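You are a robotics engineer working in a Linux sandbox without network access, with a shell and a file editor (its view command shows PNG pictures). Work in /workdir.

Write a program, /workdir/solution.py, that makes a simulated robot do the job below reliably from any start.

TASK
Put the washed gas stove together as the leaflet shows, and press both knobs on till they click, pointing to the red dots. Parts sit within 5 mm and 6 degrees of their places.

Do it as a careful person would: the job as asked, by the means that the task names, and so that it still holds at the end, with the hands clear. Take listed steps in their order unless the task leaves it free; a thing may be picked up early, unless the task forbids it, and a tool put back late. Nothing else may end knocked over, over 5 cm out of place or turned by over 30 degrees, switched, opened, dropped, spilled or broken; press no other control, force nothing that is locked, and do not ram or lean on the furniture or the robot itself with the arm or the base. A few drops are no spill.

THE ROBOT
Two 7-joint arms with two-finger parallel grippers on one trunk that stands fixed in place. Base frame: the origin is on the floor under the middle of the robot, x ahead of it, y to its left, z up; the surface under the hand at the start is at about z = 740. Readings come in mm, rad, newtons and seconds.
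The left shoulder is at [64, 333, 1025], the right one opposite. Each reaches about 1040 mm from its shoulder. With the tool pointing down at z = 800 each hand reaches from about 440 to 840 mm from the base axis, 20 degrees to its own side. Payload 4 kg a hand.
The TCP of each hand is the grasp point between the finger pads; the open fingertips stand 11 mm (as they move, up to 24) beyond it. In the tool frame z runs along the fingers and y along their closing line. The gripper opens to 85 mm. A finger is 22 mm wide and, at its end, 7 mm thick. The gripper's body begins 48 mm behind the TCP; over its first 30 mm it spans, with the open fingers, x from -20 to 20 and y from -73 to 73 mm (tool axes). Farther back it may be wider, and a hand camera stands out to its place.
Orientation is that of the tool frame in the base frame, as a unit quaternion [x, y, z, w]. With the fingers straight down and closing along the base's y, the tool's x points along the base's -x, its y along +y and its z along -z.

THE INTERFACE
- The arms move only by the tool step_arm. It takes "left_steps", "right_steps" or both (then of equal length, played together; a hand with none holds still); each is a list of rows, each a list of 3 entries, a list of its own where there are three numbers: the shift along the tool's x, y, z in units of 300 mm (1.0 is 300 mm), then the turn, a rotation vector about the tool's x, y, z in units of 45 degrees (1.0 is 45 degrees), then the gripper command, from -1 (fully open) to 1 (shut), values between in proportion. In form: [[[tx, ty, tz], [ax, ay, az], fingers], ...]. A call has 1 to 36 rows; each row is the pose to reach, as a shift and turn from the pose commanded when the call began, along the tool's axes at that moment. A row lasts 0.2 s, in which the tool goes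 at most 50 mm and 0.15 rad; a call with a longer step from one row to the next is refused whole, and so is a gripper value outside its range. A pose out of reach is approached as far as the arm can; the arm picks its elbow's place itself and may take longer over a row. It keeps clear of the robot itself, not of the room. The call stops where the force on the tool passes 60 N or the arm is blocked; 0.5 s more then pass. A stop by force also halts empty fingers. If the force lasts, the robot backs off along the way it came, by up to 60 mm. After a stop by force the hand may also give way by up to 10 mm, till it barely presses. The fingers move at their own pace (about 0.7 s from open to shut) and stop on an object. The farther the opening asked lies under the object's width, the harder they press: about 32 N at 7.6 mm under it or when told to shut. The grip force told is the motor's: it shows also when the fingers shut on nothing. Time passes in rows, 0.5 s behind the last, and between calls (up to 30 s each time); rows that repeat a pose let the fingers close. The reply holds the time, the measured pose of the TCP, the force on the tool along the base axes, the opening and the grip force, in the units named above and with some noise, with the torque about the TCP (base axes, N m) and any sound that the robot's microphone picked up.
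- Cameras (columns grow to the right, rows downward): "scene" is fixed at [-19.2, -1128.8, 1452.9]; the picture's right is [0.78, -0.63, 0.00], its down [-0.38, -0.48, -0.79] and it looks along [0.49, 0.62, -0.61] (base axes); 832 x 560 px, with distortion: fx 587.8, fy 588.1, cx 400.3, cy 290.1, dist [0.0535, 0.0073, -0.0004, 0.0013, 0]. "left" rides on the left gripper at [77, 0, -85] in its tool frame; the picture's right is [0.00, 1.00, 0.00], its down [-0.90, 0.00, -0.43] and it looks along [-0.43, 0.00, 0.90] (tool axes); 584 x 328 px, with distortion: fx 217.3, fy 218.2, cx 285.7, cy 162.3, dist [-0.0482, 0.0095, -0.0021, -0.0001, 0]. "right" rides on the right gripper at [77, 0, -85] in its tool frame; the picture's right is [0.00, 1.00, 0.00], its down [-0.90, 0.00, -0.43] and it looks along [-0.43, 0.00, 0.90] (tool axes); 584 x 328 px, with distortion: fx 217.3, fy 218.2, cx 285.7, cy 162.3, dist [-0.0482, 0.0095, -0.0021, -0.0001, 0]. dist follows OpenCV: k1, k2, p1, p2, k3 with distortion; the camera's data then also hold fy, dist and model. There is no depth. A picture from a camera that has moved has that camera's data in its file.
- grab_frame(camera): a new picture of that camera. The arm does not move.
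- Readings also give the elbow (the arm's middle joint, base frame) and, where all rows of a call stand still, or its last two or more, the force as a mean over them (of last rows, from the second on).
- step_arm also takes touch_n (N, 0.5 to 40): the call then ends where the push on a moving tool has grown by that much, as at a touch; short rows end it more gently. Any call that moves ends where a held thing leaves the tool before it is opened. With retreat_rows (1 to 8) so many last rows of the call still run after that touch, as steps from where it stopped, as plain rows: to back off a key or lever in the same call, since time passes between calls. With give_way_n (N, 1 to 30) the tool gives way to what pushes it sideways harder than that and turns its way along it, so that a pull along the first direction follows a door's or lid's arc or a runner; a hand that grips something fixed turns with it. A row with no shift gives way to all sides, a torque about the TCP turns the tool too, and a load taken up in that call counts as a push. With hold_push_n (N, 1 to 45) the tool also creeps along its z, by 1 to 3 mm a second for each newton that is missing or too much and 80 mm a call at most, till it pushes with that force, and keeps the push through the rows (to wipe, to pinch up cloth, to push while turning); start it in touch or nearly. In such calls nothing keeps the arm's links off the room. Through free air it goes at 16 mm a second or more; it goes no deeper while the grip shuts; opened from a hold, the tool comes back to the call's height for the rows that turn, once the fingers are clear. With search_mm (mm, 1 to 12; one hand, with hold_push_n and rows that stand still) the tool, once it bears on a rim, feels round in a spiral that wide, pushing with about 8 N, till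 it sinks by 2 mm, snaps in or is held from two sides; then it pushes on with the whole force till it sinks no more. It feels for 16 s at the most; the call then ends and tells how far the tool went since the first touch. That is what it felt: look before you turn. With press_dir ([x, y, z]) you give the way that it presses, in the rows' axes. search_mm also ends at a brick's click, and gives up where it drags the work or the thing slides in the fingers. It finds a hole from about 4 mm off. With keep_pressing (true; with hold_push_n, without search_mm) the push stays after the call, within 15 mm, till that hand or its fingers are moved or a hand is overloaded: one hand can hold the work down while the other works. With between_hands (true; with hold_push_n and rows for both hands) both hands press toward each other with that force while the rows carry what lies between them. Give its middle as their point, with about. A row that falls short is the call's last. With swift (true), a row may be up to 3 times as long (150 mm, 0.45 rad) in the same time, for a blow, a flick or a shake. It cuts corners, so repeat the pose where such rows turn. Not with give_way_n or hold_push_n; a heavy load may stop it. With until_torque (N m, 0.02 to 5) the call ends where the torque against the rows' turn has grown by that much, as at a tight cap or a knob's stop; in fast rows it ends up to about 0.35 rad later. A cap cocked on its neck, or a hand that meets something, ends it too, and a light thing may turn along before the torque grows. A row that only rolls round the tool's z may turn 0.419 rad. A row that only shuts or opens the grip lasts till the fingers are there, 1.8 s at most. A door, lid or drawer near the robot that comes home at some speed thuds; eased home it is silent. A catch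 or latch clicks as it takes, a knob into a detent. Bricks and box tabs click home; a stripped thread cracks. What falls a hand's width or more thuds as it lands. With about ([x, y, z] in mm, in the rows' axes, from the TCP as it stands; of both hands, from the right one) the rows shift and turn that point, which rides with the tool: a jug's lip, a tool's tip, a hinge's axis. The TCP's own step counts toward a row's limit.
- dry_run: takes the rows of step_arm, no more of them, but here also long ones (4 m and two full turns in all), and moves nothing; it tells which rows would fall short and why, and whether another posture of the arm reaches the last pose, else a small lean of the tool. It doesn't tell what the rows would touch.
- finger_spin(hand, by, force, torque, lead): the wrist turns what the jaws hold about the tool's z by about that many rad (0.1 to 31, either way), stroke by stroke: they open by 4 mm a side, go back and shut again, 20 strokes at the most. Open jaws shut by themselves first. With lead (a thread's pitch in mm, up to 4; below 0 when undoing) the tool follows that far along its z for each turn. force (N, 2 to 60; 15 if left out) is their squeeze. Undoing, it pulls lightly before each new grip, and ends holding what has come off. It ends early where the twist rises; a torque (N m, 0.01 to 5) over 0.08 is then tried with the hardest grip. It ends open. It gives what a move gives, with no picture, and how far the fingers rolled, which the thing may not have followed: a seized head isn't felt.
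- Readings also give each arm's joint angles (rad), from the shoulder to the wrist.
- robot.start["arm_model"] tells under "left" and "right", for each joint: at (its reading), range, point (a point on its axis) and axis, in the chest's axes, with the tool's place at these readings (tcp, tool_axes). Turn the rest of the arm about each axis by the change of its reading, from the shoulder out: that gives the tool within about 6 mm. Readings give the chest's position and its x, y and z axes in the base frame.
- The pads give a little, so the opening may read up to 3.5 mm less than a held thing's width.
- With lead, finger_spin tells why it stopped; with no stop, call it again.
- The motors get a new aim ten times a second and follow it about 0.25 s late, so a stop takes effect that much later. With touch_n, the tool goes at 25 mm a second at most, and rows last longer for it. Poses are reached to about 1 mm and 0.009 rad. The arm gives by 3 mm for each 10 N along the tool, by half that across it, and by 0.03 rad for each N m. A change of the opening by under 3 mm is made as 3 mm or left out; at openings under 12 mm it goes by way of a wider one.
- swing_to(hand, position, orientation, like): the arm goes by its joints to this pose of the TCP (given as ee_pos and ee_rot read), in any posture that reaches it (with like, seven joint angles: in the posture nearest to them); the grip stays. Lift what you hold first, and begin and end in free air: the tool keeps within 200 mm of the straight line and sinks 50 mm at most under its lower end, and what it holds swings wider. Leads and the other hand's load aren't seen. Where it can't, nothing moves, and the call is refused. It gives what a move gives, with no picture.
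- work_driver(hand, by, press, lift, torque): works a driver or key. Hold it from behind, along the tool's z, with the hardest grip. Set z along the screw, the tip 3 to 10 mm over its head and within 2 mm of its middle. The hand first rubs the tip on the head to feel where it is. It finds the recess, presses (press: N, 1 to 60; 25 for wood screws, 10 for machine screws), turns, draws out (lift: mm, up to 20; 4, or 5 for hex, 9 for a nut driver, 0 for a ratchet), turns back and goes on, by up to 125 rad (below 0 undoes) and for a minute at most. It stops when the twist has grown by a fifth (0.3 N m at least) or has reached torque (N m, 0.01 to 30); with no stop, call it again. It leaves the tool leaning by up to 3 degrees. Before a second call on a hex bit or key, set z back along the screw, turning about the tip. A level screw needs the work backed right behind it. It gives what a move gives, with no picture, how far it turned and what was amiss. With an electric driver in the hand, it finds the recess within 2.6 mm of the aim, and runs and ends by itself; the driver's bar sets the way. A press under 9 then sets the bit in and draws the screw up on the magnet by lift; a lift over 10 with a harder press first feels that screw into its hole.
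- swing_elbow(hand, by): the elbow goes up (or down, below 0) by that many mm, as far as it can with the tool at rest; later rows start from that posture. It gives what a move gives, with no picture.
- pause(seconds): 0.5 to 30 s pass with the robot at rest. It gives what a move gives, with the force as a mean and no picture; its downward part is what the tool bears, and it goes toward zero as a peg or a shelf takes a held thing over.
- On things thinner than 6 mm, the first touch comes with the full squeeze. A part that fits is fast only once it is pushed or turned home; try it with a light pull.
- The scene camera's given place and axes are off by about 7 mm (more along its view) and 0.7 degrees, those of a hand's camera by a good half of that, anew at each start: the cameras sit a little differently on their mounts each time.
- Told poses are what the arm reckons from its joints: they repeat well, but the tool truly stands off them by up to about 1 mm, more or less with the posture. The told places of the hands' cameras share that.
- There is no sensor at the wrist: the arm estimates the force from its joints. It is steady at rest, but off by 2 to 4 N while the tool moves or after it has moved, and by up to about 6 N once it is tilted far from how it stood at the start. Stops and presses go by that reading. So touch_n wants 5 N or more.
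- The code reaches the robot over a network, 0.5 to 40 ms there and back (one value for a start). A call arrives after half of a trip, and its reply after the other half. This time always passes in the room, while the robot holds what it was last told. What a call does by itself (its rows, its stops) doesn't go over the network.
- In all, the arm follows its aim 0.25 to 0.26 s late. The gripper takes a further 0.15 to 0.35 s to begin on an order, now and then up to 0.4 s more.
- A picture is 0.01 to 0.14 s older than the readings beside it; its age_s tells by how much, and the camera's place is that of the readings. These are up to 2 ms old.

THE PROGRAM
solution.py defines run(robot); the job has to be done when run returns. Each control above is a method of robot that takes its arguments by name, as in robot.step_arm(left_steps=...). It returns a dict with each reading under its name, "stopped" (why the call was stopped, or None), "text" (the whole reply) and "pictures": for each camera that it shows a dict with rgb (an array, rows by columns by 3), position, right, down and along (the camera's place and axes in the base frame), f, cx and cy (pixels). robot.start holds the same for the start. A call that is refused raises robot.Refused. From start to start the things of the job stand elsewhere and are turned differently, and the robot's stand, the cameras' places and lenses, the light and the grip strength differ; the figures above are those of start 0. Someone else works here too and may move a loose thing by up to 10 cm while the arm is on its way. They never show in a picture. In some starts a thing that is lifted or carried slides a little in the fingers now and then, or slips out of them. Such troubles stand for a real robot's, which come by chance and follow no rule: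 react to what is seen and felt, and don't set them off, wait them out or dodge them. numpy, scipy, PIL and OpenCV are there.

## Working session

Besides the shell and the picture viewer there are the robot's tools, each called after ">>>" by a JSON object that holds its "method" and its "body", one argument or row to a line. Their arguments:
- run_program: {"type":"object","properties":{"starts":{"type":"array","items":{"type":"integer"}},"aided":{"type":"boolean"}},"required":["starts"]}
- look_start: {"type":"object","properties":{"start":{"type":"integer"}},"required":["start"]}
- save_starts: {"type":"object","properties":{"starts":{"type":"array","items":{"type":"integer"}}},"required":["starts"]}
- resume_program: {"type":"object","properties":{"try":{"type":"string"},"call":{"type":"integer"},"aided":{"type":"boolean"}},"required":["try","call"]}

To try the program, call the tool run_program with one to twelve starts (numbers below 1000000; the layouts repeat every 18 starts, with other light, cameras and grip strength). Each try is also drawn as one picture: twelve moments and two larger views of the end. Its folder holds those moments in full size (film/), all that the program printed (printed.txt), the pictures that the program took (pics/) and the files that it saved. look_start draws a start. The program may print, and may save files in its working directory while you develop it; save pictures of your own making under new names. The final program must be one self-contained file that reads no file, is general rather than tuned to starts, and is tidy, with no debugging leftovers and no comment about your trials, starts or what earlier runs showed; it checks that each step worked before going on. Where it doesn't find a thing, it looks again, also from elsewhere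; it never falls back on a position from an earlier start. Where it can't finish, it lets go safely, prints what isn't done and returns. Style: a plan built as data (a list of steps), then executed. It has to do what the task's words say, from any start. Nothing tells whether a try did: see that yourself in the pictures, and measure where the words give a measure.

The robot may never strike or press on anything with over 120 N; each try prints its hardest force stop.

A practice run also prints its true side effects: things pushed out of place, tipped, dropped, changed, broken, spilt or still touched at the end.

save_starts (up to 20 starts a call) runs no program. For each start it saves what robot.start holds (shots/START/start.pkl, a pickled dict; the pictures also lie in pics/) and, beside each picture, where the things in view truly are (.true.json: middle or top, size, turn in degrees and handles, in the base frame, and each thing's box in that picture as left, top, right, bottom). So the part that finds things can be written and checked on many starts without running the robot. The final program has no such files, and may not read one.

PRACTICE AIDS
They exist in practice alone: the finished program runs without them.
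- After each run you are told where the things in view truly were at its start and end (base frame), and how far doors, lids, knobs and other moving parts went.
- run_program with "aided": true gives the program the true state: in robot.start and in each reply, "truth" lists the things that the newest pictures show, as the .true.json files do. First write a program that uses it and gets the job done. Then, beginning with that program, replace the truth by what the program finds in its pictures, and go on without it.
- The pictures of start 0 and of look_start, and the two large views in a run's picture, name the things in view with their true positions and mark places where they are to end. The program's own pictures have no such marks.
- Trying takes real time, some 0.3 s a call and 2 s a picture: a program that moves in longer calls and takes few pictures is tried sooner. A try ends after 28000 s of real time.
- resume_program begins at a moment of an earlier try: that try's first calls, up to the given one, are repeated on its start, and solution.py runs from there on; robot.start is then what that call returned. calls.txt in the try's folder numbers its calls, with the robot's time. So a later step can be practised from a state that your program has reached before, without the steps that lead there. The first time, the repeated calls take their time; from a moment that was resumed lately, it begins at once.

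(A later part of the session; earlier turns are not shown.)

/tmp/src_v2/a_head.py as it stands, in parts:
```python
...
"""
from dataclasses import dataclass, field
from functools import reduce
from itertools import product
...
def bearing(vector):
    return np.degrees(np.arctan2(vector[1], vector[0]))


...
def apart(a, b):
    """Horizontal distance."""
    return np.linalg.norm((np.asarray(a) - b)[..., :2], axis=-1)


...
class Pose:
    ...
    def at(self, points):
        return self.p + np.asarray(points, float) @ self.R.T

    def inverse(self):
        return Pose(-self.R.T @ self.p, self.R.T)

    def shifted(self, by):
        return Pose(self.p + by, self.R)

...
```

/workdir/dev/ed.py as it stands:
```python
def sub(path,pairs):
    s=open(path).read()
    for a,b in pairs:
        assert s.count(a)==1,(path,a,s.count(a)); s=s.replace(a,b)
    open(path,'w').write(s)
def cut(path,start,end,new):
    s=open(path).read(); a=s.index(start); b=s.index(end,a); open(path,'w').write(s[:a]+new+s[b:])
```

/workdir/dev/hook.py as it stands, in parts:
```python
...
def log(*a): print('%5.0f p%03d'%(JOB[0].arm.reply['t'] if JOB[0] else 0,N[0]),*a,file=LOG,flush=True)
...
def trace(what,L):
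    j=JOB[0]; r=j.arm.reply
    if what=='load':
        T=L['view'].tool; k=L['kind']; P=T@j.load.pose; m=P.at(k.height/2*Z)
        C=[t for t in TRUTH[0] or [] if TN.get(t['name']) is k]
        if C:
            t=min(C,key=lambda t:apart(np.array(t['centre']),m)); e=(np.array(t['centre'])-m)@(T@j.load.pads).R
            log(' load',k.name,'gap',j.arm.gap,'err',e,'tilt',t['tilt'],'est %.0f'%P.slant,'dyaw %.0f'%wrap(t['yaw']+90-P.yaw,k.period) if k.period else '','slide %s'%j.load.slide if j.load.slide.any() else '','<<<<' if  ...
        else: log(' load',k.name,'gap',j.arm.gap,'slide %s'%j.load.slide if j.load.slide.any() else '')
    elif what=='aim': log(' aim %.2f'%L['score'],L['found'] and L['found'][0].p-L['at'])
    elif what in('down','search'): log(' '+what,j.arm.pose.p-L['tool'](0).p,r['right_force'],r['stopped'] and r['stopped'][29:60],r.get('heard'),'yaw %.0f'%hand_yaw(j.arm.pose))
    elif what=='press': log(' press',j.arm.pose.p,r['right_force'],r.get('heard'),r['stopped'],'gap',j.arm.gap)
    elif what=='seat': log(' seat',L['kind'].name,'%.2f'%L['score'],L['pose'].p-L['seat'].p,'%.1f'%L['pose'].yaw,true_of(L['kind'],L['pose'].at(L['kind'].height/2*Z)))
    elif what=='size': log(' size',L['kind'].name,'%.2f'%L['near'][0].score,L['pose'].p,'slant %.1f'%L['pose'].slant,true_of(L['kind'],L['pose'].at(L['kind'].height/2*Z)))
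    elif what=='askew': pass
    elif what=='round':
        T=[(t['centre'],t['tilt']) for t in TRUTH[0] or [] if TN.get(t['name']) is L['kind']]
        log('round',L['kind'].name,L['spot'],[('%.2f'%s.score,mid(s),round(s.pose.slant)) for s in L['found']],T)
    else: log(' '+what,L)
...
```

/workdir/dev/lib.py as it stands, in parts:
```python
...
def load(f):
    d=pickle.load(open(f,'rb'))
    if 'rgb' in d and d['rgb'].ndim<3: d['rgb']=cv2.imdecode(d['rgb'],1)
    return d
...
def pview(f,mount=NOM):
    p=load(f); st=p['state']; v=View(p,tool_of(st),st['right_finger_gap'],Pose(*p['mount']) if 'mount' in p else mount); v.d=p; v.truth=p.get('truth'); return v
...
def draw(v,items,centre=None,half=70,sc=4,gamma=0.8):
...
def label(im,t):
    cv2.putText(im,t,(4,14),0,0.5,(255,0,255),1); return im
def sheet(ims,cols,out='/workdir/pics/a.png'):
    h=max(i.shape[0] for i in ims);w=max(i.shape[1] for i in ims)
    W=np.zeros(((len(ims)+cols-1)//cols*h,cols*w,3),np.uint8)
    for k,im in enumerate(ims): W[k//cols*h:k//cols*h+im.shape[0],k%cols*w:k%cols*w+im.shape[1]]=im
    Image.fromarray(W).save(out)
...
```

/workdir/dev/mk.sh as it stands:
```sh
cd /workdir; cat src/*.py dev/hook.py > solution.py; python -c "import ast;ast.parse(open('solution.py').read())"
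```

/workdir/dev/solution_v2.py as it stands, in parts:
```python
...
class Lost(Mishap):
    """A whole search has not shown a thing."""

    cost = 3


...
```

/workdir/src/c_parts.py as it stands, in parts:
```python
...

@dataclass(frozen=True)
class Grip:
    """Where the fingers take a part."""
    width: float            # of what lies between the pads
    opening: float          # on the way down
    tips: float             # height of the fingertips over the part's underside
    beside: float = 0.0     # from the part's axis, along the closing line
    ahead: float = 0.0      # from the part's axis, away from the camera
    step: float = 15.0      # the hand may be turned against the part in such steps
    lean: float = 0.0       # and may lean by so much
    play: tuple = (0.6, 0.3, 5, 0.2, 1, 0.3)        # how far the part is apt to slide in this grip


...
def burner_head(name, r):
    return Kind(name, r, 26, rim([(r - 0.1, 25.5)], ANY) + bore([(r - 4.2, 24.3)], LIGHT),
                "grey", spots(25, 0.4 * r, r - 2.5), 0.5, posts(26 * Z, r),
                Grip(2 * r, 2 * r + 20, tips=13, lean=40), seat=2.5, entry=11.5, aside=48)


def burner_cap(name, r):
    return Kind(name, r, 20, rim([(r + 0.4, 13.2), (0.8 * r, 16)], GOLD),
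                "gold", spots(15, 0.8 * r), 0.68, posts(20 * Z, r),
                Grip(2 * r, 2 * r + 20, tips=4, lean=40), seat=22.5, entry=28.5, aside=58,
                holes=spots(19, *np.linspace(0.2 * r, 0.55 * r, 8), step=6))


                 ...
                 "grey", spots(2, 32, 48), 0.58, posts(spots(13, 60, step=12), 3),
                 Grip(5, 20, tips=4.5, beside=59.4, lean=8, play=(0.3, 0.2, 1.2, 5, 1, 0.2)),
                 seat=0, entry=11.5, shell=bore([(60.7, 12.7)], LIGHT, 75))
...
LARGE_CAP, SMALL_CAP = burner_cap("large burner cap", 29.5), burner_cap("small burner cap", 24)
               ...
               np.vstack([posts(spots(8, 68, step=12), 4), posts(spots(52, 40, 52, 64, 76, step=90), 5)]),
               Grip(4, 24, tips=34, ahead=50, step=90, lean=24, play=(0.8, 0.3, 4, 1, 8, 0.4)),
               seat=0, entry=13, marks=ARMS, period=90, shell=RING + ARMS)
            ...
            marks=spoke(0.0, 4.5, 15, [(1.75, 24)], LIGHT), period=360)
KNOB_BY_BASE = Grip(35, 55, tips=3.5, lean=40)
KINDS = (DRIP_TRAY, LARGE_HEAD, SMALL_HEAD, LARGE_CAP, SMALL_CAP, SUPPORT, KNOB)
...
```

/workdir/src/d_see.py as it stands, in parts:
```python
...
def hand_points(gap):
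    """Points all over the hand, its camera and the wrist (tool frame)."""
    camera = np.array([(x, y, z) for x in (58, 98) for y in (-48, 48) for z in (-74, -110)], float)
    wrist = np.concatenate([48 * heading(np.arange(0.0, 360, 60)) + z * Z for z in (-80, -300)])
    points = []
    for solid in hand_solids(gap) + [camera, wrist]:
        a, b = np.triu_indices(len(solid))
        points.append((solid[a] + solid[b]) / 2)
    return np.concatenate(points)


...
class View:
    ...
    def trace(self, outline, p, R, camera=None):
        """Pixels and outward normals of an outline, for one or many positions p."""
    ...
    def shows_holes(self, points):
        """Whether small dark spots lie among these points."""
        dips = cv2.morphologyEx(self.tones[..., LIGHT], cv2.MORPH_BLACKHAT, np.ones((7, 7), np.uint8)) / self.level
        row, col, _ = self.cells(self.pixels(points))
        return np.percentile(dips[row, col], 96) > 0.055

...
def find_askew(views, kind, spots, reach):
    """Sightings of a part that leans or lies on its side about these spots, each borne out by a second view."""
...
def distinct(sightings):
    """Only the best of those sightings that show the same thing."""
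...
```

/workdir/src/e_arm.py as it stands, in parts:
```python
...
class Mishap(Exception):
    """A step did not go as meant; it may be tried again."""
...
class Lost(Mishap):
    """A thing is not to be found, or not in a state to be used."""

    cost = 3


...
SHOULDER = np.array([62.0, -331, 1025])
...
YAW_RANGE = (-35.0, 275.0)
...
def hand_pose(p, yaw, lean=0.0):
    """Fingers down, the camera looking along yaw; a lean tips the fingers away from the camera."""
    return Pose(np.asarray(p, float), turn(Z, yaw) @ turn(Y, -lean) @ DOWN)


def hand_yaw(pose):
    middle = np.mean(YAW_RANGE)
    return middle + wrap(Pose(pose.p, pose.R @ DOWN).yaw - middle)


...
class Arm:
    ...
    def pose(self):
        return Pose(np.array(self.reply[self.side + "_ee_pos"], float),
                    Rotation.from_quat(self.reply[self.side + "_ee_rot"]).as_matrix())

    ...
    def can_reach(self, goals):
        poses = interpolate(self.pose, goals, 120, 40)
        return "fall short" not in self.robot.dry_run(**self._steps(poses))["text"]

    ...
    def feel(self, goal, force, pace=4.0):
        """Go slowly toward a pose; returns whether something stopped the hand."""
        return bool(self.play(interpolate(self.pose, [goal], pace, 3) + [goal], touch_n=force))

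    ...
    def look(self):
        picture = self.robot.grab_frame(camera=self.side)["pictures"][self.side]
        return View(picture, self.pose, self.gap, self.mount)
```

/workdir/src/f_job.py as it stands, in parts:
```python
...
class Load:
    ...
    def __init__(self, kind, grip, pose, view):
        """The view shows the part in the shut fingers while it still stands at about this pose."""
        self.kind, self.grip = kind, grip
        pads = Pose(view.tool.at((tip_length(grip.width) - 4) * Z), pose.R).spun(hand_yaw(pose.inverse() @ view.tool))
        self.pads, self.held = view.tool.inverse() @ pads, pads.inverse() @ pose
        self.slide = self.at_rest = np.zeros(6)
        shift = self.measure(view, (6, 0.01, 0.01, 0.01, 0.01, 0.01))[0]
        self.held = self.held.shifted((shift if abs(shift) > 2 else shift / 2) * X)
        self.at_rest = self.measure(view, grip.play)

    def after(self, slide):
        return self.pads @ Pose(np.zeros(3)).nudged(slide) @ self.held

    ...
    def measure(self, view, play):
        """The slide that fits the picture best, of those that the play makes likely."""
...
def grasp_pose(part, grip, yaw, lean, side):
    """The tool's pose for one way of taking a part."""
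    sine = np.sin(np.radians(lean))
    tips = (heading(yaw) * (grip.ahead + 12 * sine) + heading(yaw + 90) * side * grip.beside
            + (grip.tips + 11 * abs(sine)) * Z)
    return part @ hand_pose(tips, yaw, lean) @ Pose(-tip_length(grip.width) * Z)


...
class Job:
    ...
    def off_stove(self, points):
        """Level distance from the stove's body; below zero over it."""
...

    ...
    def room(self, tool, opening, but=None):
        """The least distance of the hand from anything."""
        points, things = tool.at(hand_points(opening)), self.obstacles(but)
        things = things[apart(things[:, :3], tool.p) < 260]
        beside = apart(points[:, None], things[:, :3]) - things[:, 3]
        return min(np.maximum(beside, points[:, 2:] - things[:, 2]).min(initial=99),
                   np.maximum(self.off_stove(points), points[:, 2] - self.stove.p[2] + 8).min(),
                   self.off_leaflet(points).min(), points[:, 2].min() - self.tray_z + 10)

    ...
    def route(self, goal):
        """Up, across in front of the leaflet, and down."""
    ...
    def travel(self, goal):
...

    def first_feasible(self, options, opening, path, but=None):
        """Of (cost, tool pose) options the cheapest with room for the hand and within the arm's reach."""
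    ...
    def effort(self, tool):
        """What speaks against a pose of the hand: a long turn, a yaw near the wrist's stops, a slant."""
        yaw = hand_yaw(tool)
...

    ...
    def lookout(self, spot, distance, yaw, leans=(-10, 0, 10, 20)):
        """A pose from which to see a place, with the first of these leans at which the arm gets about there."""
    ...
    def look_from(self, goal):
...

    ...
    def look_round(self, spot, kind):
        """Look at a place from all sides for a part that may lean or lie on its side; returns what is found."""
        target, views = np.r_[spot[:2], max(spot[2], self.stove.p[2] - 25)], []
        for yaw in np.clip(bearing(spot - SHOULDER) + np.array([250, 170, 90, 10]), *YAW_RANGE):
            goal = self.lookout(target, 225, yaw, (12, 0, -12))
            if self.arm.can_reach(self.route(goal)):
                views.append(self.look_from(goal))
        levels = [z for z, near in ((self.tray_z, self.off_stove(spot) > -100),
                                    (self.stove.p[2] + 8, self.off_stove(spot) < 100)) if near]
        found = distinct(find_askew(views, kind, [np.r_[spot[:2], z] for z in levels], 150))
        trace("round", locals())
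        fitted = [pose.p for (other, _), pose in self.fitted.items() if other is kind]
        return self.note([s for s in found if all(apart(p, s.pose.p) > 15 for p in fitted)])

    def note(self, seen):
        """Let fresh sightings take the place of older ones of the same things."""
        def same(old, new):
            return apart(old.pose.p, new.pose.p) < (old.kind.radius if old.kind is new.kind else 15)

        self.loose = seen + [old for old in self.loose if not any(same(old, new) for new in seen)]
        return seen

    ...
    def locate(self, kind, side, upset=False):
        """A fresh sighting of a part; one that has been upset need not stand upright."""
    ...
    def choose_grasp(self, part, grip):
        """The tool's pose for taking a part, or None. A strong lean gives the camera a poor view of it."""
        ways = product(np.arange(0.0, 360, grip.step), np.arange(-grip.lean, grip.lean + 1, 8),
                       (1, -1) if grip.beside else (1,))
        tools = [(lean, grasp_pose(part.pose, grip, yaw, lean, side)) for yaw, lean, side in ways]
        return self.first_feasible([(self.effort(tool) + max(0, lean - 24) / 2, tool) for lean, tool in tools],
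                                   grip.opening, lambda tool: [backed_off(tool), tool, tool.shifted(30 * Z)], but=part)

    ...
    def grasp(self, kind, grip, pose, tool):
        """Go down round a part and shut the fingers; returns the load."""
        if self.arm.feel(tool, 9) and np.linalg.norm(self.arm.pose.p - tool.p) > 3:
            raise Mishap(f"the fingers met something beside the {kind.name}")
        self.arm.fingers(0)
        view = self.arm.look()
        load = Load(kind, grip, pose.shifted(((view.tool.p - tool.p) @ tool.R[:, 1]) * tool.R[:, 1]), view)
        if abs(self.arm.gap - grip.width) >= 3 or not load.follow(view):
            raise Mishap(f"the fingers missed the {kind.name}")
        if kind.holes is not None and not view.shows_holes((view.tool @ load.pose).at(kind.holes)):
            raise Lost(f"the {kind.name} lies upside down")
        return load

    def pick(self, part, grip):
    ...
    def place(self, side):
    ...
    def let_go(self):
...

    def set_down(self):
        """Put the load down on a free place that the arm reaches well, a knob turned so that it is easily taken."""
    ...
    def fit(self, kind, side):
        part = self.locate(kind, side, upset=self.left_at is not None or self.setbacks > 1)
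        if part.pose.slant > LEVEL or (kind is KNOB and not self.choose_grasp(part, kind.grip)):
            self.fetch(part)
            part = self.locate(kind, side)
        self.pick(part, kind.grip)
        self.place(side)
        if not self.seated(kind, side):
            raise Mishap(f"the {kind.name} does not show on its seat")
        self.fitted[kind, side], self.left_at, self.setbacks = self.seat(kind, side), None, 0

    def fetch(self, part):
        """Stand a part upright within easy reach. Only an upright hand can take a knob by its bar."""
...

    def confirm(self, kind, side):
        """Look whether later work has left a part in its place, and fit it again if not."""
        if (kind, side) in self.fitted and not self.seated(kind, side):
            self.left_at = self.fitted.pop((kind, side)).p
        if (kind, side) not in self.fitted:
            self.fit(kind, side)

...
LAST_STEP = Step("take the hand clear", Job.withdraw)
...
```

>>> {"method": "run_program", "body": {
  "starts": [3,8,13,17]
}}

```text
start 3: the program ran to its end; ended at 822 s after 381 calls; force stops 0; side effects: none; picture: runs/035_start3/film.png
truly, at the start (base frame, mm): gas stove middle [400.0, -351.0, 784.0], turned -90.0 degrees; drip tray middle [327.0, -698.0, 750.0], turned -49.0 degrees; large burner head middle [411.0, -850.0, 757.0], turned -49.0 degrees; large brass burner cap middle [302.0, -832.0, 754.0], turned -49.0 degrees; pan support middle [510.0, -727.0, 770.0], turned -49.0 degrees; drip tray middle [351.0, 6.0, 750.0], turned -43.0 degrees; small burner head middle [441.0, 154.0, 757.0], turned -43.0 degrees; small brass burner cap middle [331.0, 141.0, 754.0], turned -43.0 degrees; pan support middle [535.0, 27.0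, 770.0], turned -43.0 degrees; stove knob middle [515.0, -863.0, 756.0], turned -69.0 degrees; stove knob middle [546.0, 163.0, 756.0], turned -113.0 degrees; blue tray middle [422.0, -765.0, 745.0], turned -94.0 degrees; light blue tray middle [449.0, 70.0, 745.0], turned -88.0 degrees; leaflet middle [698.0, -349.0, 873.0], turned -89.0 degrees
truly, at the end (base frame, mm): gas stove middle [400.0, -351.0, 784.0], turned -90.0 degrees; drip tray middle [425.0, -467.0, 821.0], turned -49.0 degrees; large burner head middle [424.0, -216.0, 830.0], turned -52.0 degrees; large brass burner cap middle [425.0, -217.0, 847.0], turned -41.0 degrees; pan support middle [510.0, -727.0, 770.0], turned -49.0 degrees; drip tray middle [423.0, -214.0, 821.0], turned -41.0 degrees; small burner head middle [425.0, -466.0, 830.0], turned -42.0 degrees; small brass burner cap middle [399.0, -181.0, 841.0], turned -29.0 degrees; pan support middle [535.0, 27.0, 770.0], turned -43.0 degrees; stove knob middle [515.0, -863.0, 756.0], turned -69.0 degrees; stove knob middle [546.0, 163.0, 756.0], turned -113.0 degrees; blue glass cloth middle [331.0, 327.0, 760.0], its own corners [[372.0, 265.0, 753.0], [301.0, 303.0, 741.0], [293.0, 368.0, 741.0], [387.0, 340.0, 757.0]], 21% lying open; red dishcloth middle [479.0, 338.0, 757.0], its own corners [[489.0, 346.0, 741.0], [453.0, 308.0, 741.0], [463.0, 406.0, 755.0], [538.0, 378.0, 741.0]], 21% lying open; leaflet middle [698.0, -349.0, 873.0], turned -89.0 degrees; blue tray middle [422.0, -765.0, 745.0], turned -94.0 degrees
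fit the drip tray on the left: dropped
fit the drip tray on the right: dropped
fit the large burner head on the left: dropped
fit the small burner head on the right: dropped
fit the large burner cap on the left: dropped
fit the small burner cap on the right: dropped
fit the small burner cap on the right: the small burner cap is not to be seen
Not done: fit the small burner cap on the right; fit the pan support on the left; fit the pan support on the right; fit the knob on the left; fit the knob on the right; check the large burner cap on the left; check the small burner cap on the right; check the pan support on the left; check the pan support on the right; check the knob on the left; check the knob on the right

start 8: the program ran to its end; ended at 613 s after 293 calls; force stops 0; side effects: none; picture: runs/035_start8/film.png
truly, at the start (base frame, mm): gas stove middle [400.0, -401.0, 784.0], turned -90.0 degrees; drip tray middle [288.0, -794.0, 750.0], turned -28.0 degrees; large burner head middle [421.0, -904.0, 757.0], turned -28.0 degrees; large brass burner cap middle [313.0, -927.0, 754.0], turned -28.0 degrees; pan support middle [469.0, -754.0, 770.0], turned -28.0 degrees; drip tray middle [403.0, -27.0, 750.0], turned -48.0 degrees; small burner head middle [506.0, 113.0, 757.0], turned -48.0 degrees; small brass burner cap middle [396.0, 109.0, 754.0], turned -48.0 degrees; pan support middle [589.0, -22.0, 770.0], turned -48.0 degrees; stove knob middle [523.0, -878.0, 756.0], turned -48.0 degrees; stove knob middle [611.0, 112.0, 756.0], turned -118.0 degrees; light blue tray middle [506.0, 27.0, 745.0], turned -93.0 degrees; leaflet middle [678.0, -397.0, 873.0], turned -91.0 degrees
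truly, at the end (base frame, mm): gas stove middle [400.0, -400.0, 784.0], turned -90.0 degrees; drip tray middle [426.0, -516.0, 821.0], turned -21.0 degrees; large burner head middle [424.0, -266.0, 830.0], turned -33.0 degrees; large brass burner cap middle [365.0, -661.0, 750.0], turned 6.0 degrees; pan support middle [469.0, -754.0, 770.0], turned -28.0 degrees; drip tray middle [425.0, -266.0, 821.0], turned -42.0 degrees; small burner head middle [425.0, -517.0, 830.0], turned -43.0 degrees; small brass burner cap middle [396.0, 109.0, 754.0], turned -48.0 degrees; pan support middle [589.0, -22.0, 770.0], turned -48.0 degrees; stove knob middle [523.0, -880.0, 756.0], turned -48.0 degrees; stove knob middle [611.0, 112.0, 756.0], turned -118.0 degrees; blue glass cloth middle [331.0, 277.0, 760.0], its own corners [[372.0, 215.0, 753.0], [301.0, 253.0, 741.0], [293.0, 318.0, 741.0], [387.0, 290.0, 757.0]], 21% lying open; red dishcloth middle [479.0, 288.0, 757.0], its own corners [[489.0, 296.0, 741.0], [453.0, 258.0, 741.0], [463.0, 356.0, 755.0], [538.0, 328.0, 741.0]], 21% lying open; leaflet middle [678.0, -397.0, 873.0], turned -91.0 degrees; blue tray middle [401.0, -822.0, 745.0], turned -73.0 degrees
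fit the drip tray on the left: dropped
fit the drip tray on the right: dropped
fit the large burner head on the left: dropped
fit the small burner head on the right: dropped
fit the large burner cap on the left: dropped
fit the large burner cap on the left: the large burner cap lies upside down
Not done: fit the large burner cap on the left; fit the small burner cap on the right; fit the pan support on the left; fit the pan support on the right; fit the knob on the left; fit the knob on the right; check the large burner cap on the left; check the small burner cap on the right; check the pan support on the left; check the pan support on the right; check the knob on the left; check the knob on the right

start 13: the program ran to its end; ended at 775 s after 346 calls; force stops 0; side effects: none; picture: runs/035_start13/film.png
truly, at the start (base frame, mm): gas stove middle [450.0, -351.0, 784.0], turned -90.0 degrees; drip tray middle [378.0, -698.0, 750.0], turned -42.0 degrees; large burner head middle [480.0, -838.0, 757.0], turned -42.0 degrees; large brass burner cap middle [370.0, -834.0, 754.0], turned -42.0 degrees; pan support middle [563.0, -703.0, 770.0], turned -42.0 degrees; drip tray middle [484.0, -17.0, 750.0], turned -40.0 degrees; small burner head middle [565.0, 136.0, 757.0], turned -40.0 degrees; small brass burner cap middle [456.0, 116.0, 754.0], turned -40.0 degrees; pan support middle [667.0, 15.0, 770.0], turned -40.0 degrees; stove knob middle [585.0, -837.0, 756.0], turned -62.0 degrees; stove knob middle [669.0, 151.0, 756.0], turned -110.0 degrees; light blue tray middle [578.0, 52.0, 745.0], turned -85.0 degrees; blue tray middle [481.0, -753.0, 745.0], turned -87.0 degrees; leaflet middle [712.0, -337.0, 873.0], turned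 -84.0 degrees
truly, at the end (base frame, mm): gas stove middle [450.0, -351.0, 784.0], turned -90.0 degrees; drip tray middle [475.0, -466.0, 821.0], turned -37.0 degrees; large burner head middle [475.0, -216.0, 830.0], turned -65.0 degrees; large brass burner cap middle [383.0, -648.0, 757.0], turned 65.0 degrees; pan support middle [563.0, -703.0, 770.0], turned -42.0 degrees; drip tray middle [476.0, -215.0, 821.0], turned -33.0 degrees; small burner head middle [476.0, -467.0, 830.0], turned -64.0 degrees; small brass burner cap middle [456.0, 116.0, 754.0], turned -40.0 degrees; pan support middle [667.0, 15.0, 770.0], turned -40.0 degrees; stove knob middle [585.0, -837.0, 756.0], turned -62.0 degrees; stove knob middle [669.0, 151.0, 756.0], turned -110.0 degrees; blue glass cloth middle [381.0, 327.0, 760.0], its own corners [[422.0, 265.0, 753.0], [351.0, 303.0, 741.0], [343.0, 368.0, 741.0], [437.0, 340.0, 757.0]], 21% lying open; leaflet middle [712.0, -337.0, 873.0], turned -84.0 degrees; red dishcloth middle [529.0, 338.0, 757.0], its own corners [[539.0, 346.0, 741.0], [503.0, 308.0, 741.0], [513.0, 406.0, 755.0], [588.0, 378.0, 741.0]], 21% lying open; blue tray middle [481.0, -753.0, 745.0], turned -87.0 degrees
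fit the drip tray on the left: the arm was stopped: stopped in row 6 (right hand): the held thing left the tool; the commanded pose is now the measured one
fit the drip tray on the left: dropped
fit the drip tray on the right: dropped
fit the large burner head on the left: dropped
fit the large burner head on the left: the arm was stopped: stopped in row 5 (right hand): the held thing left the tool; the commanded pose is now the measured one
fit the small burner head on the right: dropped
fit the large burner cap on the left: dropped
fit the large burner cap on the left: the large burner cap lies upside down
Not done: fit the large burner cap on the left; fit the small burner cap on the right; fit the pan support on the left; fit the pan support on the right; fit the knob on the left; fit the knob on the right; check the large burner cap on the left; check the small burner cap on the right; check the pan support on the left; check the pan support on the right; check the knob on the left; check the knob on the right

start 17: the program ran to its end; ended at 583 s after 276 calls; force stops 0; side effects: none; picture: runs/035_start17/film.png
truly, at the start (base frame, mm): gas stove middle [450.0, -350.0, 784.0], turned -90.0 degrees; drip tray middle [440.0, -682.0, 750.0], turned -50.0 degrees; large burner head middle [521.0, -835.0, 757.0], turned -50.0 degrees; large brass burner cap middle [413.0, -815.0, 754.0], turned -50.0 degrees; pan support middle [623.0, -714.0, 770.0], turned -50.0 degrees; drip tray middle [378.0, 20.0, 750.0], turned -43.0 degrees; small burner head middle [468.0, 168.0, 757.0], turned -43.0 degrees; small brass burner cap middle [359.0, 155.0, 754.0], turned -43.0 degrees; pan support middle [562.0, 41.0, 770.0], turned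 -43.0 degrees; stove knob middle [625.0, -850.0, 756.0], turned -70.0 degrees; stove knob middle [573.0, 177.0, 756.0], turned -113.0 degrees; light blue tray middle [476.0, 84.0, 745.0], turned -88.0 degrees; leaflet middle [734.0, -336.0, 873.0], turned -85.0 degrees
truly, at the end (base frame, mm): gas stove middle [450.0, -350.0, 784.0], turned -90.0 degrees; drip tray middle [474.0, -466.0, 821.0], turned -44.0 degrees; large burner head middle [474.0, -216.0, 830.0], turned -36.0 degrees; large brass burner cap middle [413.0, -815.0, 754.0], turned -50.0 degrees; pan support middle [623.0, -714.0, 770.0], turned -50.0 degrees; drip tray middle [475.0, -215.0, 821.0], turned -41.0 degrees; small burner head middle [457.0, 178.0, 760.0], turned -49.0 degrees; small brass burner cap middle [359.0, 155.0, 754.0], turned -43.0 degrees; pan support middle [562.0, 41.0, 770.0], turned -43.0 degrees; stove knob middle [625.0, -850.0, 756.0], turned -70.0 degrees; stove knob middle [573.0, 177.0, 756.0], turned -113.0 degrees; blue glass cloth middle [381.0, 327.0, 760.0], its own corners [[422.0, 266.0, 753.0], [350.0, 303.0, 741.0], [343.0, 368.0, 741.0], [437.0, 340.0, 757.0]], 21% lying open; leaflet middle [734.0, -336.0, 873.0], turned -85.0 degrees; red dishcloth middle [529.0, 338.0, 757.0], its own corners [[539.0, 346.0, 741.0], [503.0, 308.0, 741.0], [513.0, 406.0, 755.0], [588.0, 378.0, 741.0]], 21% lying open; blue tray middle [534.0, -751.0, 745.0], turned -95.0 degrees
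fit the drip tray on the left: dropped
fit the drip tray on the right: dropped
fit the large burner head on the left: dropped
fit the small burner head on the right: dropped
fit the small burner head on the right: there is no way to take the small burner head
fit the small burner head on the right: there is no way to take the small burner head
fit the small burner head on the right: there is no way to take the small burner head
Not done: fit the small burner head on the right; fit the large burner cap on the left; fit the small burner cap on the right; fit the pan support on the left; fit the pan support on the right; fit the knob on the left; fit the knob on the right; check the large burner cap on the left; check the small burner cap on the right; check the pan support on the left; check the pan support on the right; check the knob on the left; check the knob on the right
```

```bash
cd /workdir && cp dev/solution_v2.py solution.py; for s in 3 8 13 17; do echo == $s; grep -E "DROP|round|holes|PRINT|grasp .* None|UNWIND" runs/035_start$s/log.txt | cut -c1-170 | tail -14; done
```

```text
== 3
  497 p068 PRINT fit the large burner cap on the left: dropped
  516 p072 round large burner cap [ 474.1 -230.   813.6] [('0.91', array([ 480.8, -261.9,  833.5]), 23)] []
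  557 p074  holes 0.239
  587 p078  holes 0.286
  618 p085  holes 0.574
  624 p085 DROP small burner cap 16 at [ 418.2 -227.1  901.1] None
  627 p085 PRINT fit the small burner cap on the right: dropped
  645 p089 round small burner cap [ 418.1 -226.4  813.6] [] []
  719 p099 round small burner cap [ 399.8 -456.1  813.6] [] []
  743 p103 round small burner cap [ 425.7 -711.   743.1] [] []
  767 p107 round small burner cap [ 399.1 -226.1  813.6] [] []
  815 p111 round small burner cap [423.3  29.  743.1] [] []
  815 p111 PRINT fit the small burner cap on the right: the small burner cap is not to be seen
  822 p111 PRINT Not done: fit the small burner cap on the right; fit the pan support on the left; fit the pan support on the right; fit the knob on the left; fit the kno
== 8
  212 p033 round drip tray [ 412.7 -541.8  814.2] [('0.78', array([ 393.9, -576.5,  827.1]), 7)] []
  327 p046 DROP large burner head 25 at [ 469.9 -253.5  880.4] None
  329 p046 PRINT fit the large burner head on the left: dropped
  348 p050 round large burner head [ 468.6 -253.6  814.2] [('0.83', array([ 465.5, -248.1,  831.1]), 0)] []
  425 p059 DROP small burner head 10 at [477.4 -85.8 897.3] thud
  428 p059 PRINT fit the small burner head on the right: dropped
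  446 p063 round small burner head [477.2 -86.  743.7] [('0.69', array([503.4, -90.9, 759.9]), 52)] []
  559 p076  holes 0.186
  565 p076 DROP large burner cap 13 at [ 388.7 -617.8  886.4] None
  568 p076 PRINT fit the large burner cap on the left: dropped
  580 p079 round large burner cap [ 390.2 -617.6  814.2] [('0.73', array([ 365. , -659.8,  748.9]), 10)] []
  605 p081  holes 0.024
  609 p081 PRINT fit the large burner cap on the left: the large burner cap lies upside down
  613 p081 PRINT Not done: fit the large burner cap on the left; fit the small burner cap on the right; fit the pan support on the left; fit the pan support on the right;
== 13
  334 p048 round large burner head [ 508.5 -376.6  814.3] [('0.82', array([ 499.8, -392.4,  829.1]), 7)] []
  406 p054 PRINT fit the large burner head on the left: the arm was stopped: stopped in row 5 (right hand): the held thing left the tool; the commanded pose is now the me
  423 p058 round large burner head [ 381.  -688.8  743.8] [('0.84', array([ 380.8, -695.1,  756.6]), 0)] []
  505 p067 DROP small burner head 28 at [ 509.3 -432.6  897.6] None
  507 p067 PRINT fit the small burner head on the right: dropped
  524 p071 round small burner head [ 509.1 -432.2  814.3] [] []
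  610 p081 round small burner head [ 450.8 -456.6  814.3] [('0.79', array([ 495. , -440.9,  834.3]), 54)] []
  711 p094  holes 0.141
  716 p094 DROP large burner cap 6 at [ 399.5 -719.   886. ] thud
  719 p094 PRINT fit the large burner cap on the left: dropped
  736 p098 round large burner cap [ 398.8 -718.9  743.8] [('0.81', array([ 383.3, -648.2,  752.5]), 10)] []
  767 p100  holes 0.031
  772 p100 PRINT fit the large burner cap on the left: the large burner cap lies upside down
  775 p100 PRINT Not done: fit the large burner cap on the left; fit the small burner cap on the right; fit the pan support on the left; fit the pan support on the right;
== 17
  337 p047 PRINT fit the large burner head on the left: dropped
  355 p051 round large burner head [ 520.7 -719.6  744.3] [('0.87', array([ 520.9, -718.9,  757.4]), 1)] []
  432 p060 DROP small burner head 1 at [467.9 169.3 898.3] thud
  435 p060 PRINT fit the small burner head on the right: dropped
  452 p064 round small burner head [467.7 169.5 744.3] [('0.78', array([456. , 177.6, 760.2]), 52), ('0.63', array([642.9, 166.5, 738.3]), 50), ('0.61', array([576.9, 177
  452 p064 grasp small burner head None
  452 p064 PRINT fit the small burner head on the right: there is no way to take the small burner head
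  501 p068 round small burner head [464.5 171.7 752.3] [('0.77', array([456.6, 177.8, 761.3]), 53), ('0.63', array([645.8, 144.8, 736.7]), 50)] []
  501 p068 grasp small burner head None
  501 p068 PRINT fit the small burner head on the right: there is no way to take the small burner head
  548 p072 round small burner head [465.1 171.9 753.5] [('0.77', array([456.3, 178. , 760.9]), 53), ('0.63', array([644.6, 138.3, 738. ]), 49)] []
  548 p072 grasp small burner head None
  548 p072 PRINT fit the small burner head on the right: there is no way to take the small burner head
  583 p072 PRINT Not done: fit the small burner head on the right; fit the large burner cap on the left; fit the small burner cap on the right; fit the pan support on the
```

```bash
cd /workdir && OMP_NUM_THREADS=1 python - <<'E'
exec(open('dev/lib.py').read())
ims=[]
for s,ns,c in ((3,(86,87,88,89),[399,-181,841]),(3,(104,105,106,107),[399,-181,841]),(13,(68,69,70,71),[495,-441,834]),(8,(77,78,79,80),[365,-661,750])):
  for n in ns:
    v=pview('runs/035_start%d/p%03d.pkl'%(s,n)); ims.append(label(draw(v,[],c,half=55,sc=2.6),'%d:%d'%(s,n)))
sheet(ims,4)
E
```

```text
(no output)
```

View /workdir/pics/a.png

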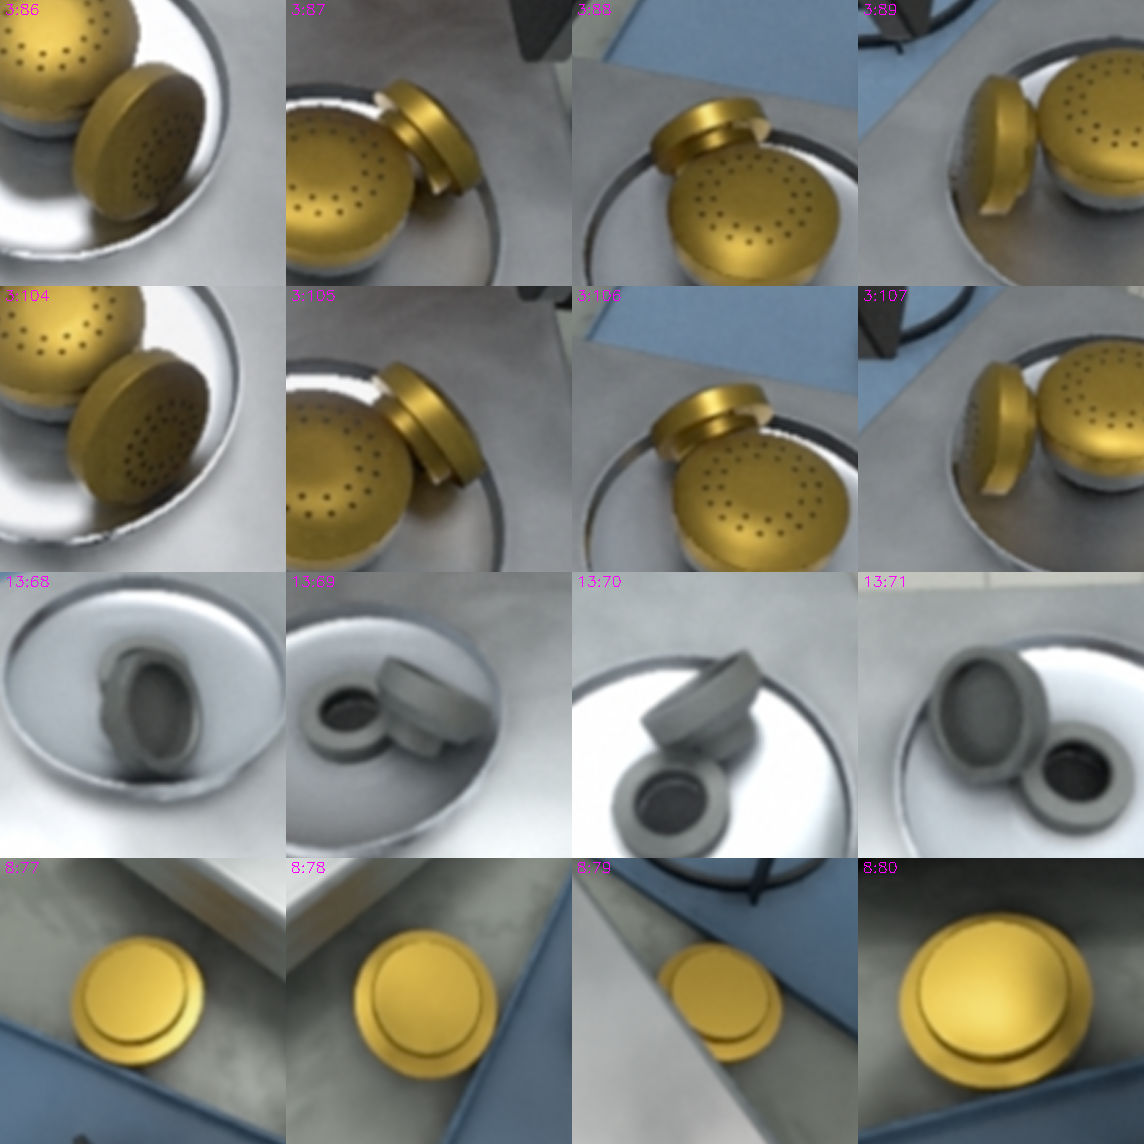

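```bash
cd /workdir && python - <<'E'
exec(open('dev/ed.py').read())
sub('src/a_head.py',[('from dataclasses import dataclass, field\n','from dataclasses import dataclass, field, replace\n')])
sub('src/c_parts.py',[('''    lean: float = 0.0       # and may lean by so much
''','''    leans: tuple = (0, 0)   # and may lean between these
'''),
('''@dataclass(frozen=True)
class Grip:''','''CAMERA_UP, CAMERA_DOWN = -68, 40        # the farthest that the hand can lean when it is low over the counter


@dataclass(frozen=True)
class Grip:'''),
('tips=13, lean=40), seat','tips=13, leans=ANY_LEAN), seat'),
('tips=4, lean=40), seat','tips=4, leans=ANY_LEAN), seat'),
('beside=59.4, lean=8,','beside=59.4, leans=(-8, 8),'),
('step=90, lean=24,','step=90, leans=(-24, 24),'),
('tips=3.5, lean=40)','tips=3.5, leans=ANY_LEAN)'),
])
sub('src/c_parts.py',[('''CAMERA_UP, CAMERA_DOWN = -68, 40        # the farthest that the hand can lean when it is low over the counter
''','''ANY_LEAN = (-64, 40)    # as far as the wrist and the camera let the hand lean over the counter
''')])
sub('src/d_see.py',[('for z in (-80, -300)])','for z in (-80, -140, -300)])')])
sub('src/e_arm.py',[('''    """A thing is not to be found, or not in a state to be used."""''','''    """A whole search has not shown a thing."""''')])
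sub('src/f_job.py',[
('''        self.at_rest = self.measure(view, grip.play)

''','''        self.at_rest = self.measure(view, grip.play)
        self.upside_down = kind.holes is not None and not view.shows_holes((view.tool @ self.pose).at(kind.holes))

'''),
('''        if kind.holes is not None and not view.shows_holes((view.tool @ load.pose).at(kind.holes)):
            raise Lost(f"the {kind.name} lies upside down")
''',''),
('tool.p) < 260]','tool.p) < 340]'),
('''        """The tool's pose for taking a part, or None. A strong lean gives the camera a poor view of it."""
        ways = product(np.arange(0.0, 360, grip.step), np.arange(-grip.lean, grip.lean + 1, 8),
''','''        """The tool's pose for taking a part, or None. A strong lean gives a poor view, or needs much room later."""
        ways = product(np.arange(0.0, 360, grip.step), np.arange(grip.leans[0], grip.leans[1] + 1, 8),
'''),
('''        tools = [(lean, grasp_pose(part.pose, grip, yaw, lean, side)) for yaw, lean, side in ways]
        return self.first_feasible([(self.effort(tool) + max(0, lean - 24) / 2, tool) for lean, tool in tools],
''','''        tools = [(max(0, lean - 24, -40 - lean) / 2, grasp_pose(part.pose, grip, yaw, lean, side))
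                 for yaw, lean, side in ways]
        return self.first_feasible([(self.effort(tool) + cost, tool) for cost, tool in tools],
'''),
('''        self.pick(part, kind.grip)
        self.place(side)
''','''        self.pick(part, kind.grip)
        if self.load.upside_down:
            self.set_down()
            self.turn_over(self.locate(kind, side))
            raise Mishap(f"the {kind.name} had to be turned over")
        self.place(side)
'''),
('''    def confirm(self, kind, side):
''','''    def turn_over(self, part):
        """Take a part with the hand leaning one way, swing to the other and let it tip over from its edge."""
        kind, (back, forth) = part.kind, ANY_LEAN
        self.pick(part, replace(kind.grip, leans=(forth, forth)))
        middle = Pose(self.load.pose.at(kind.height / 2 * Z)).inverse()
        tools = [hand_pose(part.pose.p + kind.radius * Z, yaw, back - 4) @ middle for yaw in np.arange(0.0, 360, 15)]
        tool = self.first_feasible([(self.effort(t), t) for t in tools], kind.grip.opening,
                                   lambda t: [t.shifted(25 * Z), t])
        if tool is None:
            raise Mishap(f"there is no room to turn the {kind.name} over")
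        self.travel(tool.shifted(25 * Z))
        self.arm.feel(tool.shifted(-8 * Z), 6, pace=3)
        trace("tip", locals())
        self.let_go()

    def confirm(self, kind, side):
''')])
cut('src/f_job.py','''        target, views = np.r_[spot[:2], max(''','''    def note(self, seen):''','''        target, views = np.r_[spot[:2], max(spot[2], self.stove.p[2] - 25)], []
        places = [np.r_[spot[:2], z] for z, near in ((self.tray_z, self.off_stove(spot) > -100),
                                                     (self.stove.p[2] + 8, self.off_stove(spot) < 100)) if near]
        fitted = [pose.p for (other, _), pose in self.fitted.items() if other is kind]
        for yaws in ((250, 170, 90, 10), (-30, 50, 130, 210)):
            for yaw in np.clip(bearing(spot - SHOULDER) + np.array(yaws), *YAW_RANGE):
                goal = self.lookout(target, 225, yaw, (12, 0, -12))
                if self.arm.can_reach(self.route(goal)):
                    views.append(self.look_from(goal))
            found = [s for s in distinct(find_askew(views, kind, places, 150))
                     if all(apart(p, s.pose.p) > 15 for p in fitted)]
            trace("round", locals())
            if found:
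                break
        return self.note(found)

''')
sub('dev/hook.py',[("    elif what=='askew': pass\n","    elif what=='tip': log(' tip',j.arm.pose.p-L['tool'].p,r['right_force'],'yaw %.0f'%hand_yaw(j.arm.pose),r['right_joint angles'],r['stopped'] and r['stopped'][29:60]); j.arm.look()\n")])
E
cat > dev/flip.py <<'E'

# ---- dev: turn the caps over first
_fit=Job.fit; FLIPPED=set()
def fit(self,kind,side):
    if kind in FLIP and kind not in FLIPPED:
        self.fetch(self.locate(kind,side)); self.turn_over(self.locate(kind,side)); FLIPPED.add(kind); log('FLIPPED')
    return _fit(self,kind,side)
Job.fit=fit; FLIP=(LARGE_CAP,SMALL_CAP)
_mp=make_plan
def make_plan(): return _mp()[:9]+[LAST_STEP]
E
sh dev/mk.sh && cat dev/flip.py >> solution.py; python -m pyflakes solution.py | head
```

```text
python3.13: No module named pyflakes
```

>>> {"method": "run_program", "body": {
  "starts": [8,13],
  "aided": true
}}

```text
start 8: the program ran to its end; ended at 457 s after 289 calls; force stops 0; side effects: none; picture: runs/036_start8/film.png
truly, at the start (base frame, mm): gas stove middle [400.0, -401.0, 784.0], turned -90.0 degrees; drip tray middle [288.0, -794.0, 750.0], turned -28.0 degrees; large burner head middle [421.0, -904.0, 757.0], turned -28.0 degrees; large brass burner cap middle [313.0, -927.0, 754.0], turned -28.0 degrees; pan support middle [469.0, -754.0, 770.0], turned -28.0 degrees; drip tray middle [403.0, -27.0, 750.0], turned -48.0 degrees; small burner head middle [506.0, 113.0, 757.0], turned -48.0 degrees; small brass burner cap middle [396.0, 109.0, 754.0], turned -48.0 degrees; pan support middle [589.0, -22.0, 770.0], turned -48.0 degrees; stove knob middle [523.0, -878.0, 756.0], turned -48.0 degrees; stove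 knob middle [611.0, 112.0, 756.0], turned -118.0 degrees; light blue tray middle [506.0, 27.0, 745.0], turned -93.0 degrees; leaflet middle [678.0, -397.0, 873.0], turned -91.0 degrees
truly, at the end (base frame, mm): gas stove middle [400.0, -401.0, 784.0], turned -90.0 degrees; drip tray middle [425.0, -517.0, 821.0], turned -28.0 degrees; large burner head middle [425.0, -266.0, 830.0], turned -28.0 degrees; large brass burner cap middle [367.0, -841.0, 754.0], turned 37.0 degrees; pan support middle [470.0, -754.0, 770.0], turned -28.0 degrees; drip tray middle [423.0, -266.0, 821.0], turned -49.0 degrees; small burner head middle [425.0, -516.0, 830.0], turned -48.0 degrees; small brass burner cap middle [396.0, 109.0, 754.0], turned -48.0 degrees; pan support middle [589.0, -22.0, 770.0], turned -48.0 degrees; stove knob middle [523.0, -878.0, 756.0], turned -48.0 degrees; stove knob middle [611.0, 112.0, 756.0], turned -118.0 degrees; blue tray middle [401.0, -822.0, 745.0], turned -73.0 degrees; blue glass cloth middle [331.0, 277.0, 760.0], its own corners [[372.0, 215.0, 753.0], [301.0, 253.0, 741.0], [293.0, 318.0, 741.0], [387.0, 290.0, 757.0]], 21% lying open; red dishcloth middle [479.0, 288.0, 757.0], its own corners [[489.0, 296.0, 741.0], [453.0, 258.0, 741.0], [463.0, 356.0, 755.0], [538.0, 328.0, 741.0]], 21% lying open
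fit the large burner cap on the left: the large burner cap is no longer where it was
fit the large burner cap on the left: row 1 steps farther than a row can; nothing moved
fit the large burner cap on the left: row 1 steps farther than a row can; nothing moved
fit the large burner cap on the left: row 1 steps farther than a row can; nothing moved
fit the large burner cap on the left: row 1 steps farther than a row can; nothing moved
fit the large burner cap on the left: row 1 steps farther than a row can; nothing moved
take the hand clear: the arm fell short of its goal
take the hand clear: the arm fell short of its goal
take the hand clear: the arm fell short of its goal
take the hand clear: the arm fell short of its goal
take the hand clear: the arm fell short of its goal
take the hand clear: the arm fell short of its goal
Not done: fit the large burner cap on the left; fit the small burner cap on the right; take the hand clear

start 13: the program ran to its end; ended at 537 s after 322 calls; force stops 0; side effects: none; picture: runs/036_start13/film.png
truly, at the start (base frame, mm): gas stove middle [450.0, -351.0, 784.0], turned -90.0 degrees; drip tray middle [378.0, -698.0, 750.0], turned -42.0 degrees; large burner head middle [480.0, -838.0, 757.0], turned -42.0 degrees; large brass burner cap middle [370.0, -834.0, 754.0], turned -42.0 degrees; pan support middle [563.0, -703.0, 770.0], turned -42.0 degrees; drip tray middle [484.0, -17.0, 750.0], turned -40.0 degrees; small burner head middle [565.0, 136.0, 757.0], turned -40.0 degrees; small brass burner cap middle [456.0, 116.0, 754.0], turned -40.0 degrees; pan support middle [667.0, 15.0, 770.0], turned -40.0 degrees; stove knob middle [585.0, -837.0, 756.0], turned -62.0 degrees; stove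 knob middle [669.0, 151.0, 756.0], turned -110.0 degrees; light blue tray middle [578.0, 52.0, 745.0], turned -85.0 degrees; blue tray middle [481.0, -753.0, 745.0], turned -87.0 degrees; leaflet middle [712.0, -337.0, 873.0], turned -84.0 degrees
truly, at the end (base frame, mm): gas stove middle [450.0, -351.0, 784.0], turned -90.0 degrees; drip tray middle [476.0, -466.0, 821.0], turned -41.0 degrees; large burner head middle [474.0, -217.0, 830.0], turned -42.0 degrees; large brass burner cap middle [380.0, -700.0, 754.0], turned 43.0 degrees; pan support middle [563.0, -703.0, 770.0], turned -42.0 degrees; drip tray middle [476.0, -216.0, 821.0], turned -36.0 degrees; small burner head middle [475.0, -467.0, 830.0], turned -36.0 degrees; small brass burner cap middle [456.0, 116.0, 754.0], turned -40.0 degrees; pan support middle [667.0, 15.0, 770.0], turned -40.0 degrees; stove knob middle [585.0, -837.0, 756.0], turned -62.0 degrees; stove knob middle [669.0, 151.0, 756.0], turned -110.0 degrees; blue tray middle [481.0, -753.0, 745.0], turned -87.0 degrees; blue glass cloth middle [381.0, 327.0, 760.0], its own corners [[422.0, 265.0, 753.0], [351.0, 303.0, 741.0], [343.0, 368.0, 741.0], [437.0, 340.0, 757.0]], 21% lying open; red dishcloth middle [529.0, 338.0, 757.0], its own corners [[539.0, 346.0, 741.0], [503.0, 308.0, 741.0], [513.0, 406.0, 755.0], [588.0, 378.0, 741.0]], 21% lying open
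fit the drip tray on the left: the arm was stopped: stopped in row 4 (right hand): the held thing left the tool; the commanded pose is now the measured one
fit the large burner cap on the left: row 1 steps farther than a row can; nothing moved
fit the large burner cap on the left: row 1 steps farther than a row can; nothing moved
fit the large burner cap on the left: row 1 steps farther than a row can; nothing moved
fit the large burner cap on the left: row 1 steps farther than a row can; nothing moved
fit the large burner cap on the left: row 1 steps farther than a row can; nothing moved
fit the large burner cap on the left: row 1 steps farther than a row can; nothing moved
take the hand clear: the arm fell short of its goal
take the hand clear: the arm fell short of its goal
take the hand clear: the arm fell short of its goal
take the hand clear: the arm fell short of its goal
take the hand clear: the arm fell short of its goal
take the hand clear: the arm fell short of its goal
Not done: fit the large burner cap on the left; fit the small burner cap on the right; take the hand clear
```

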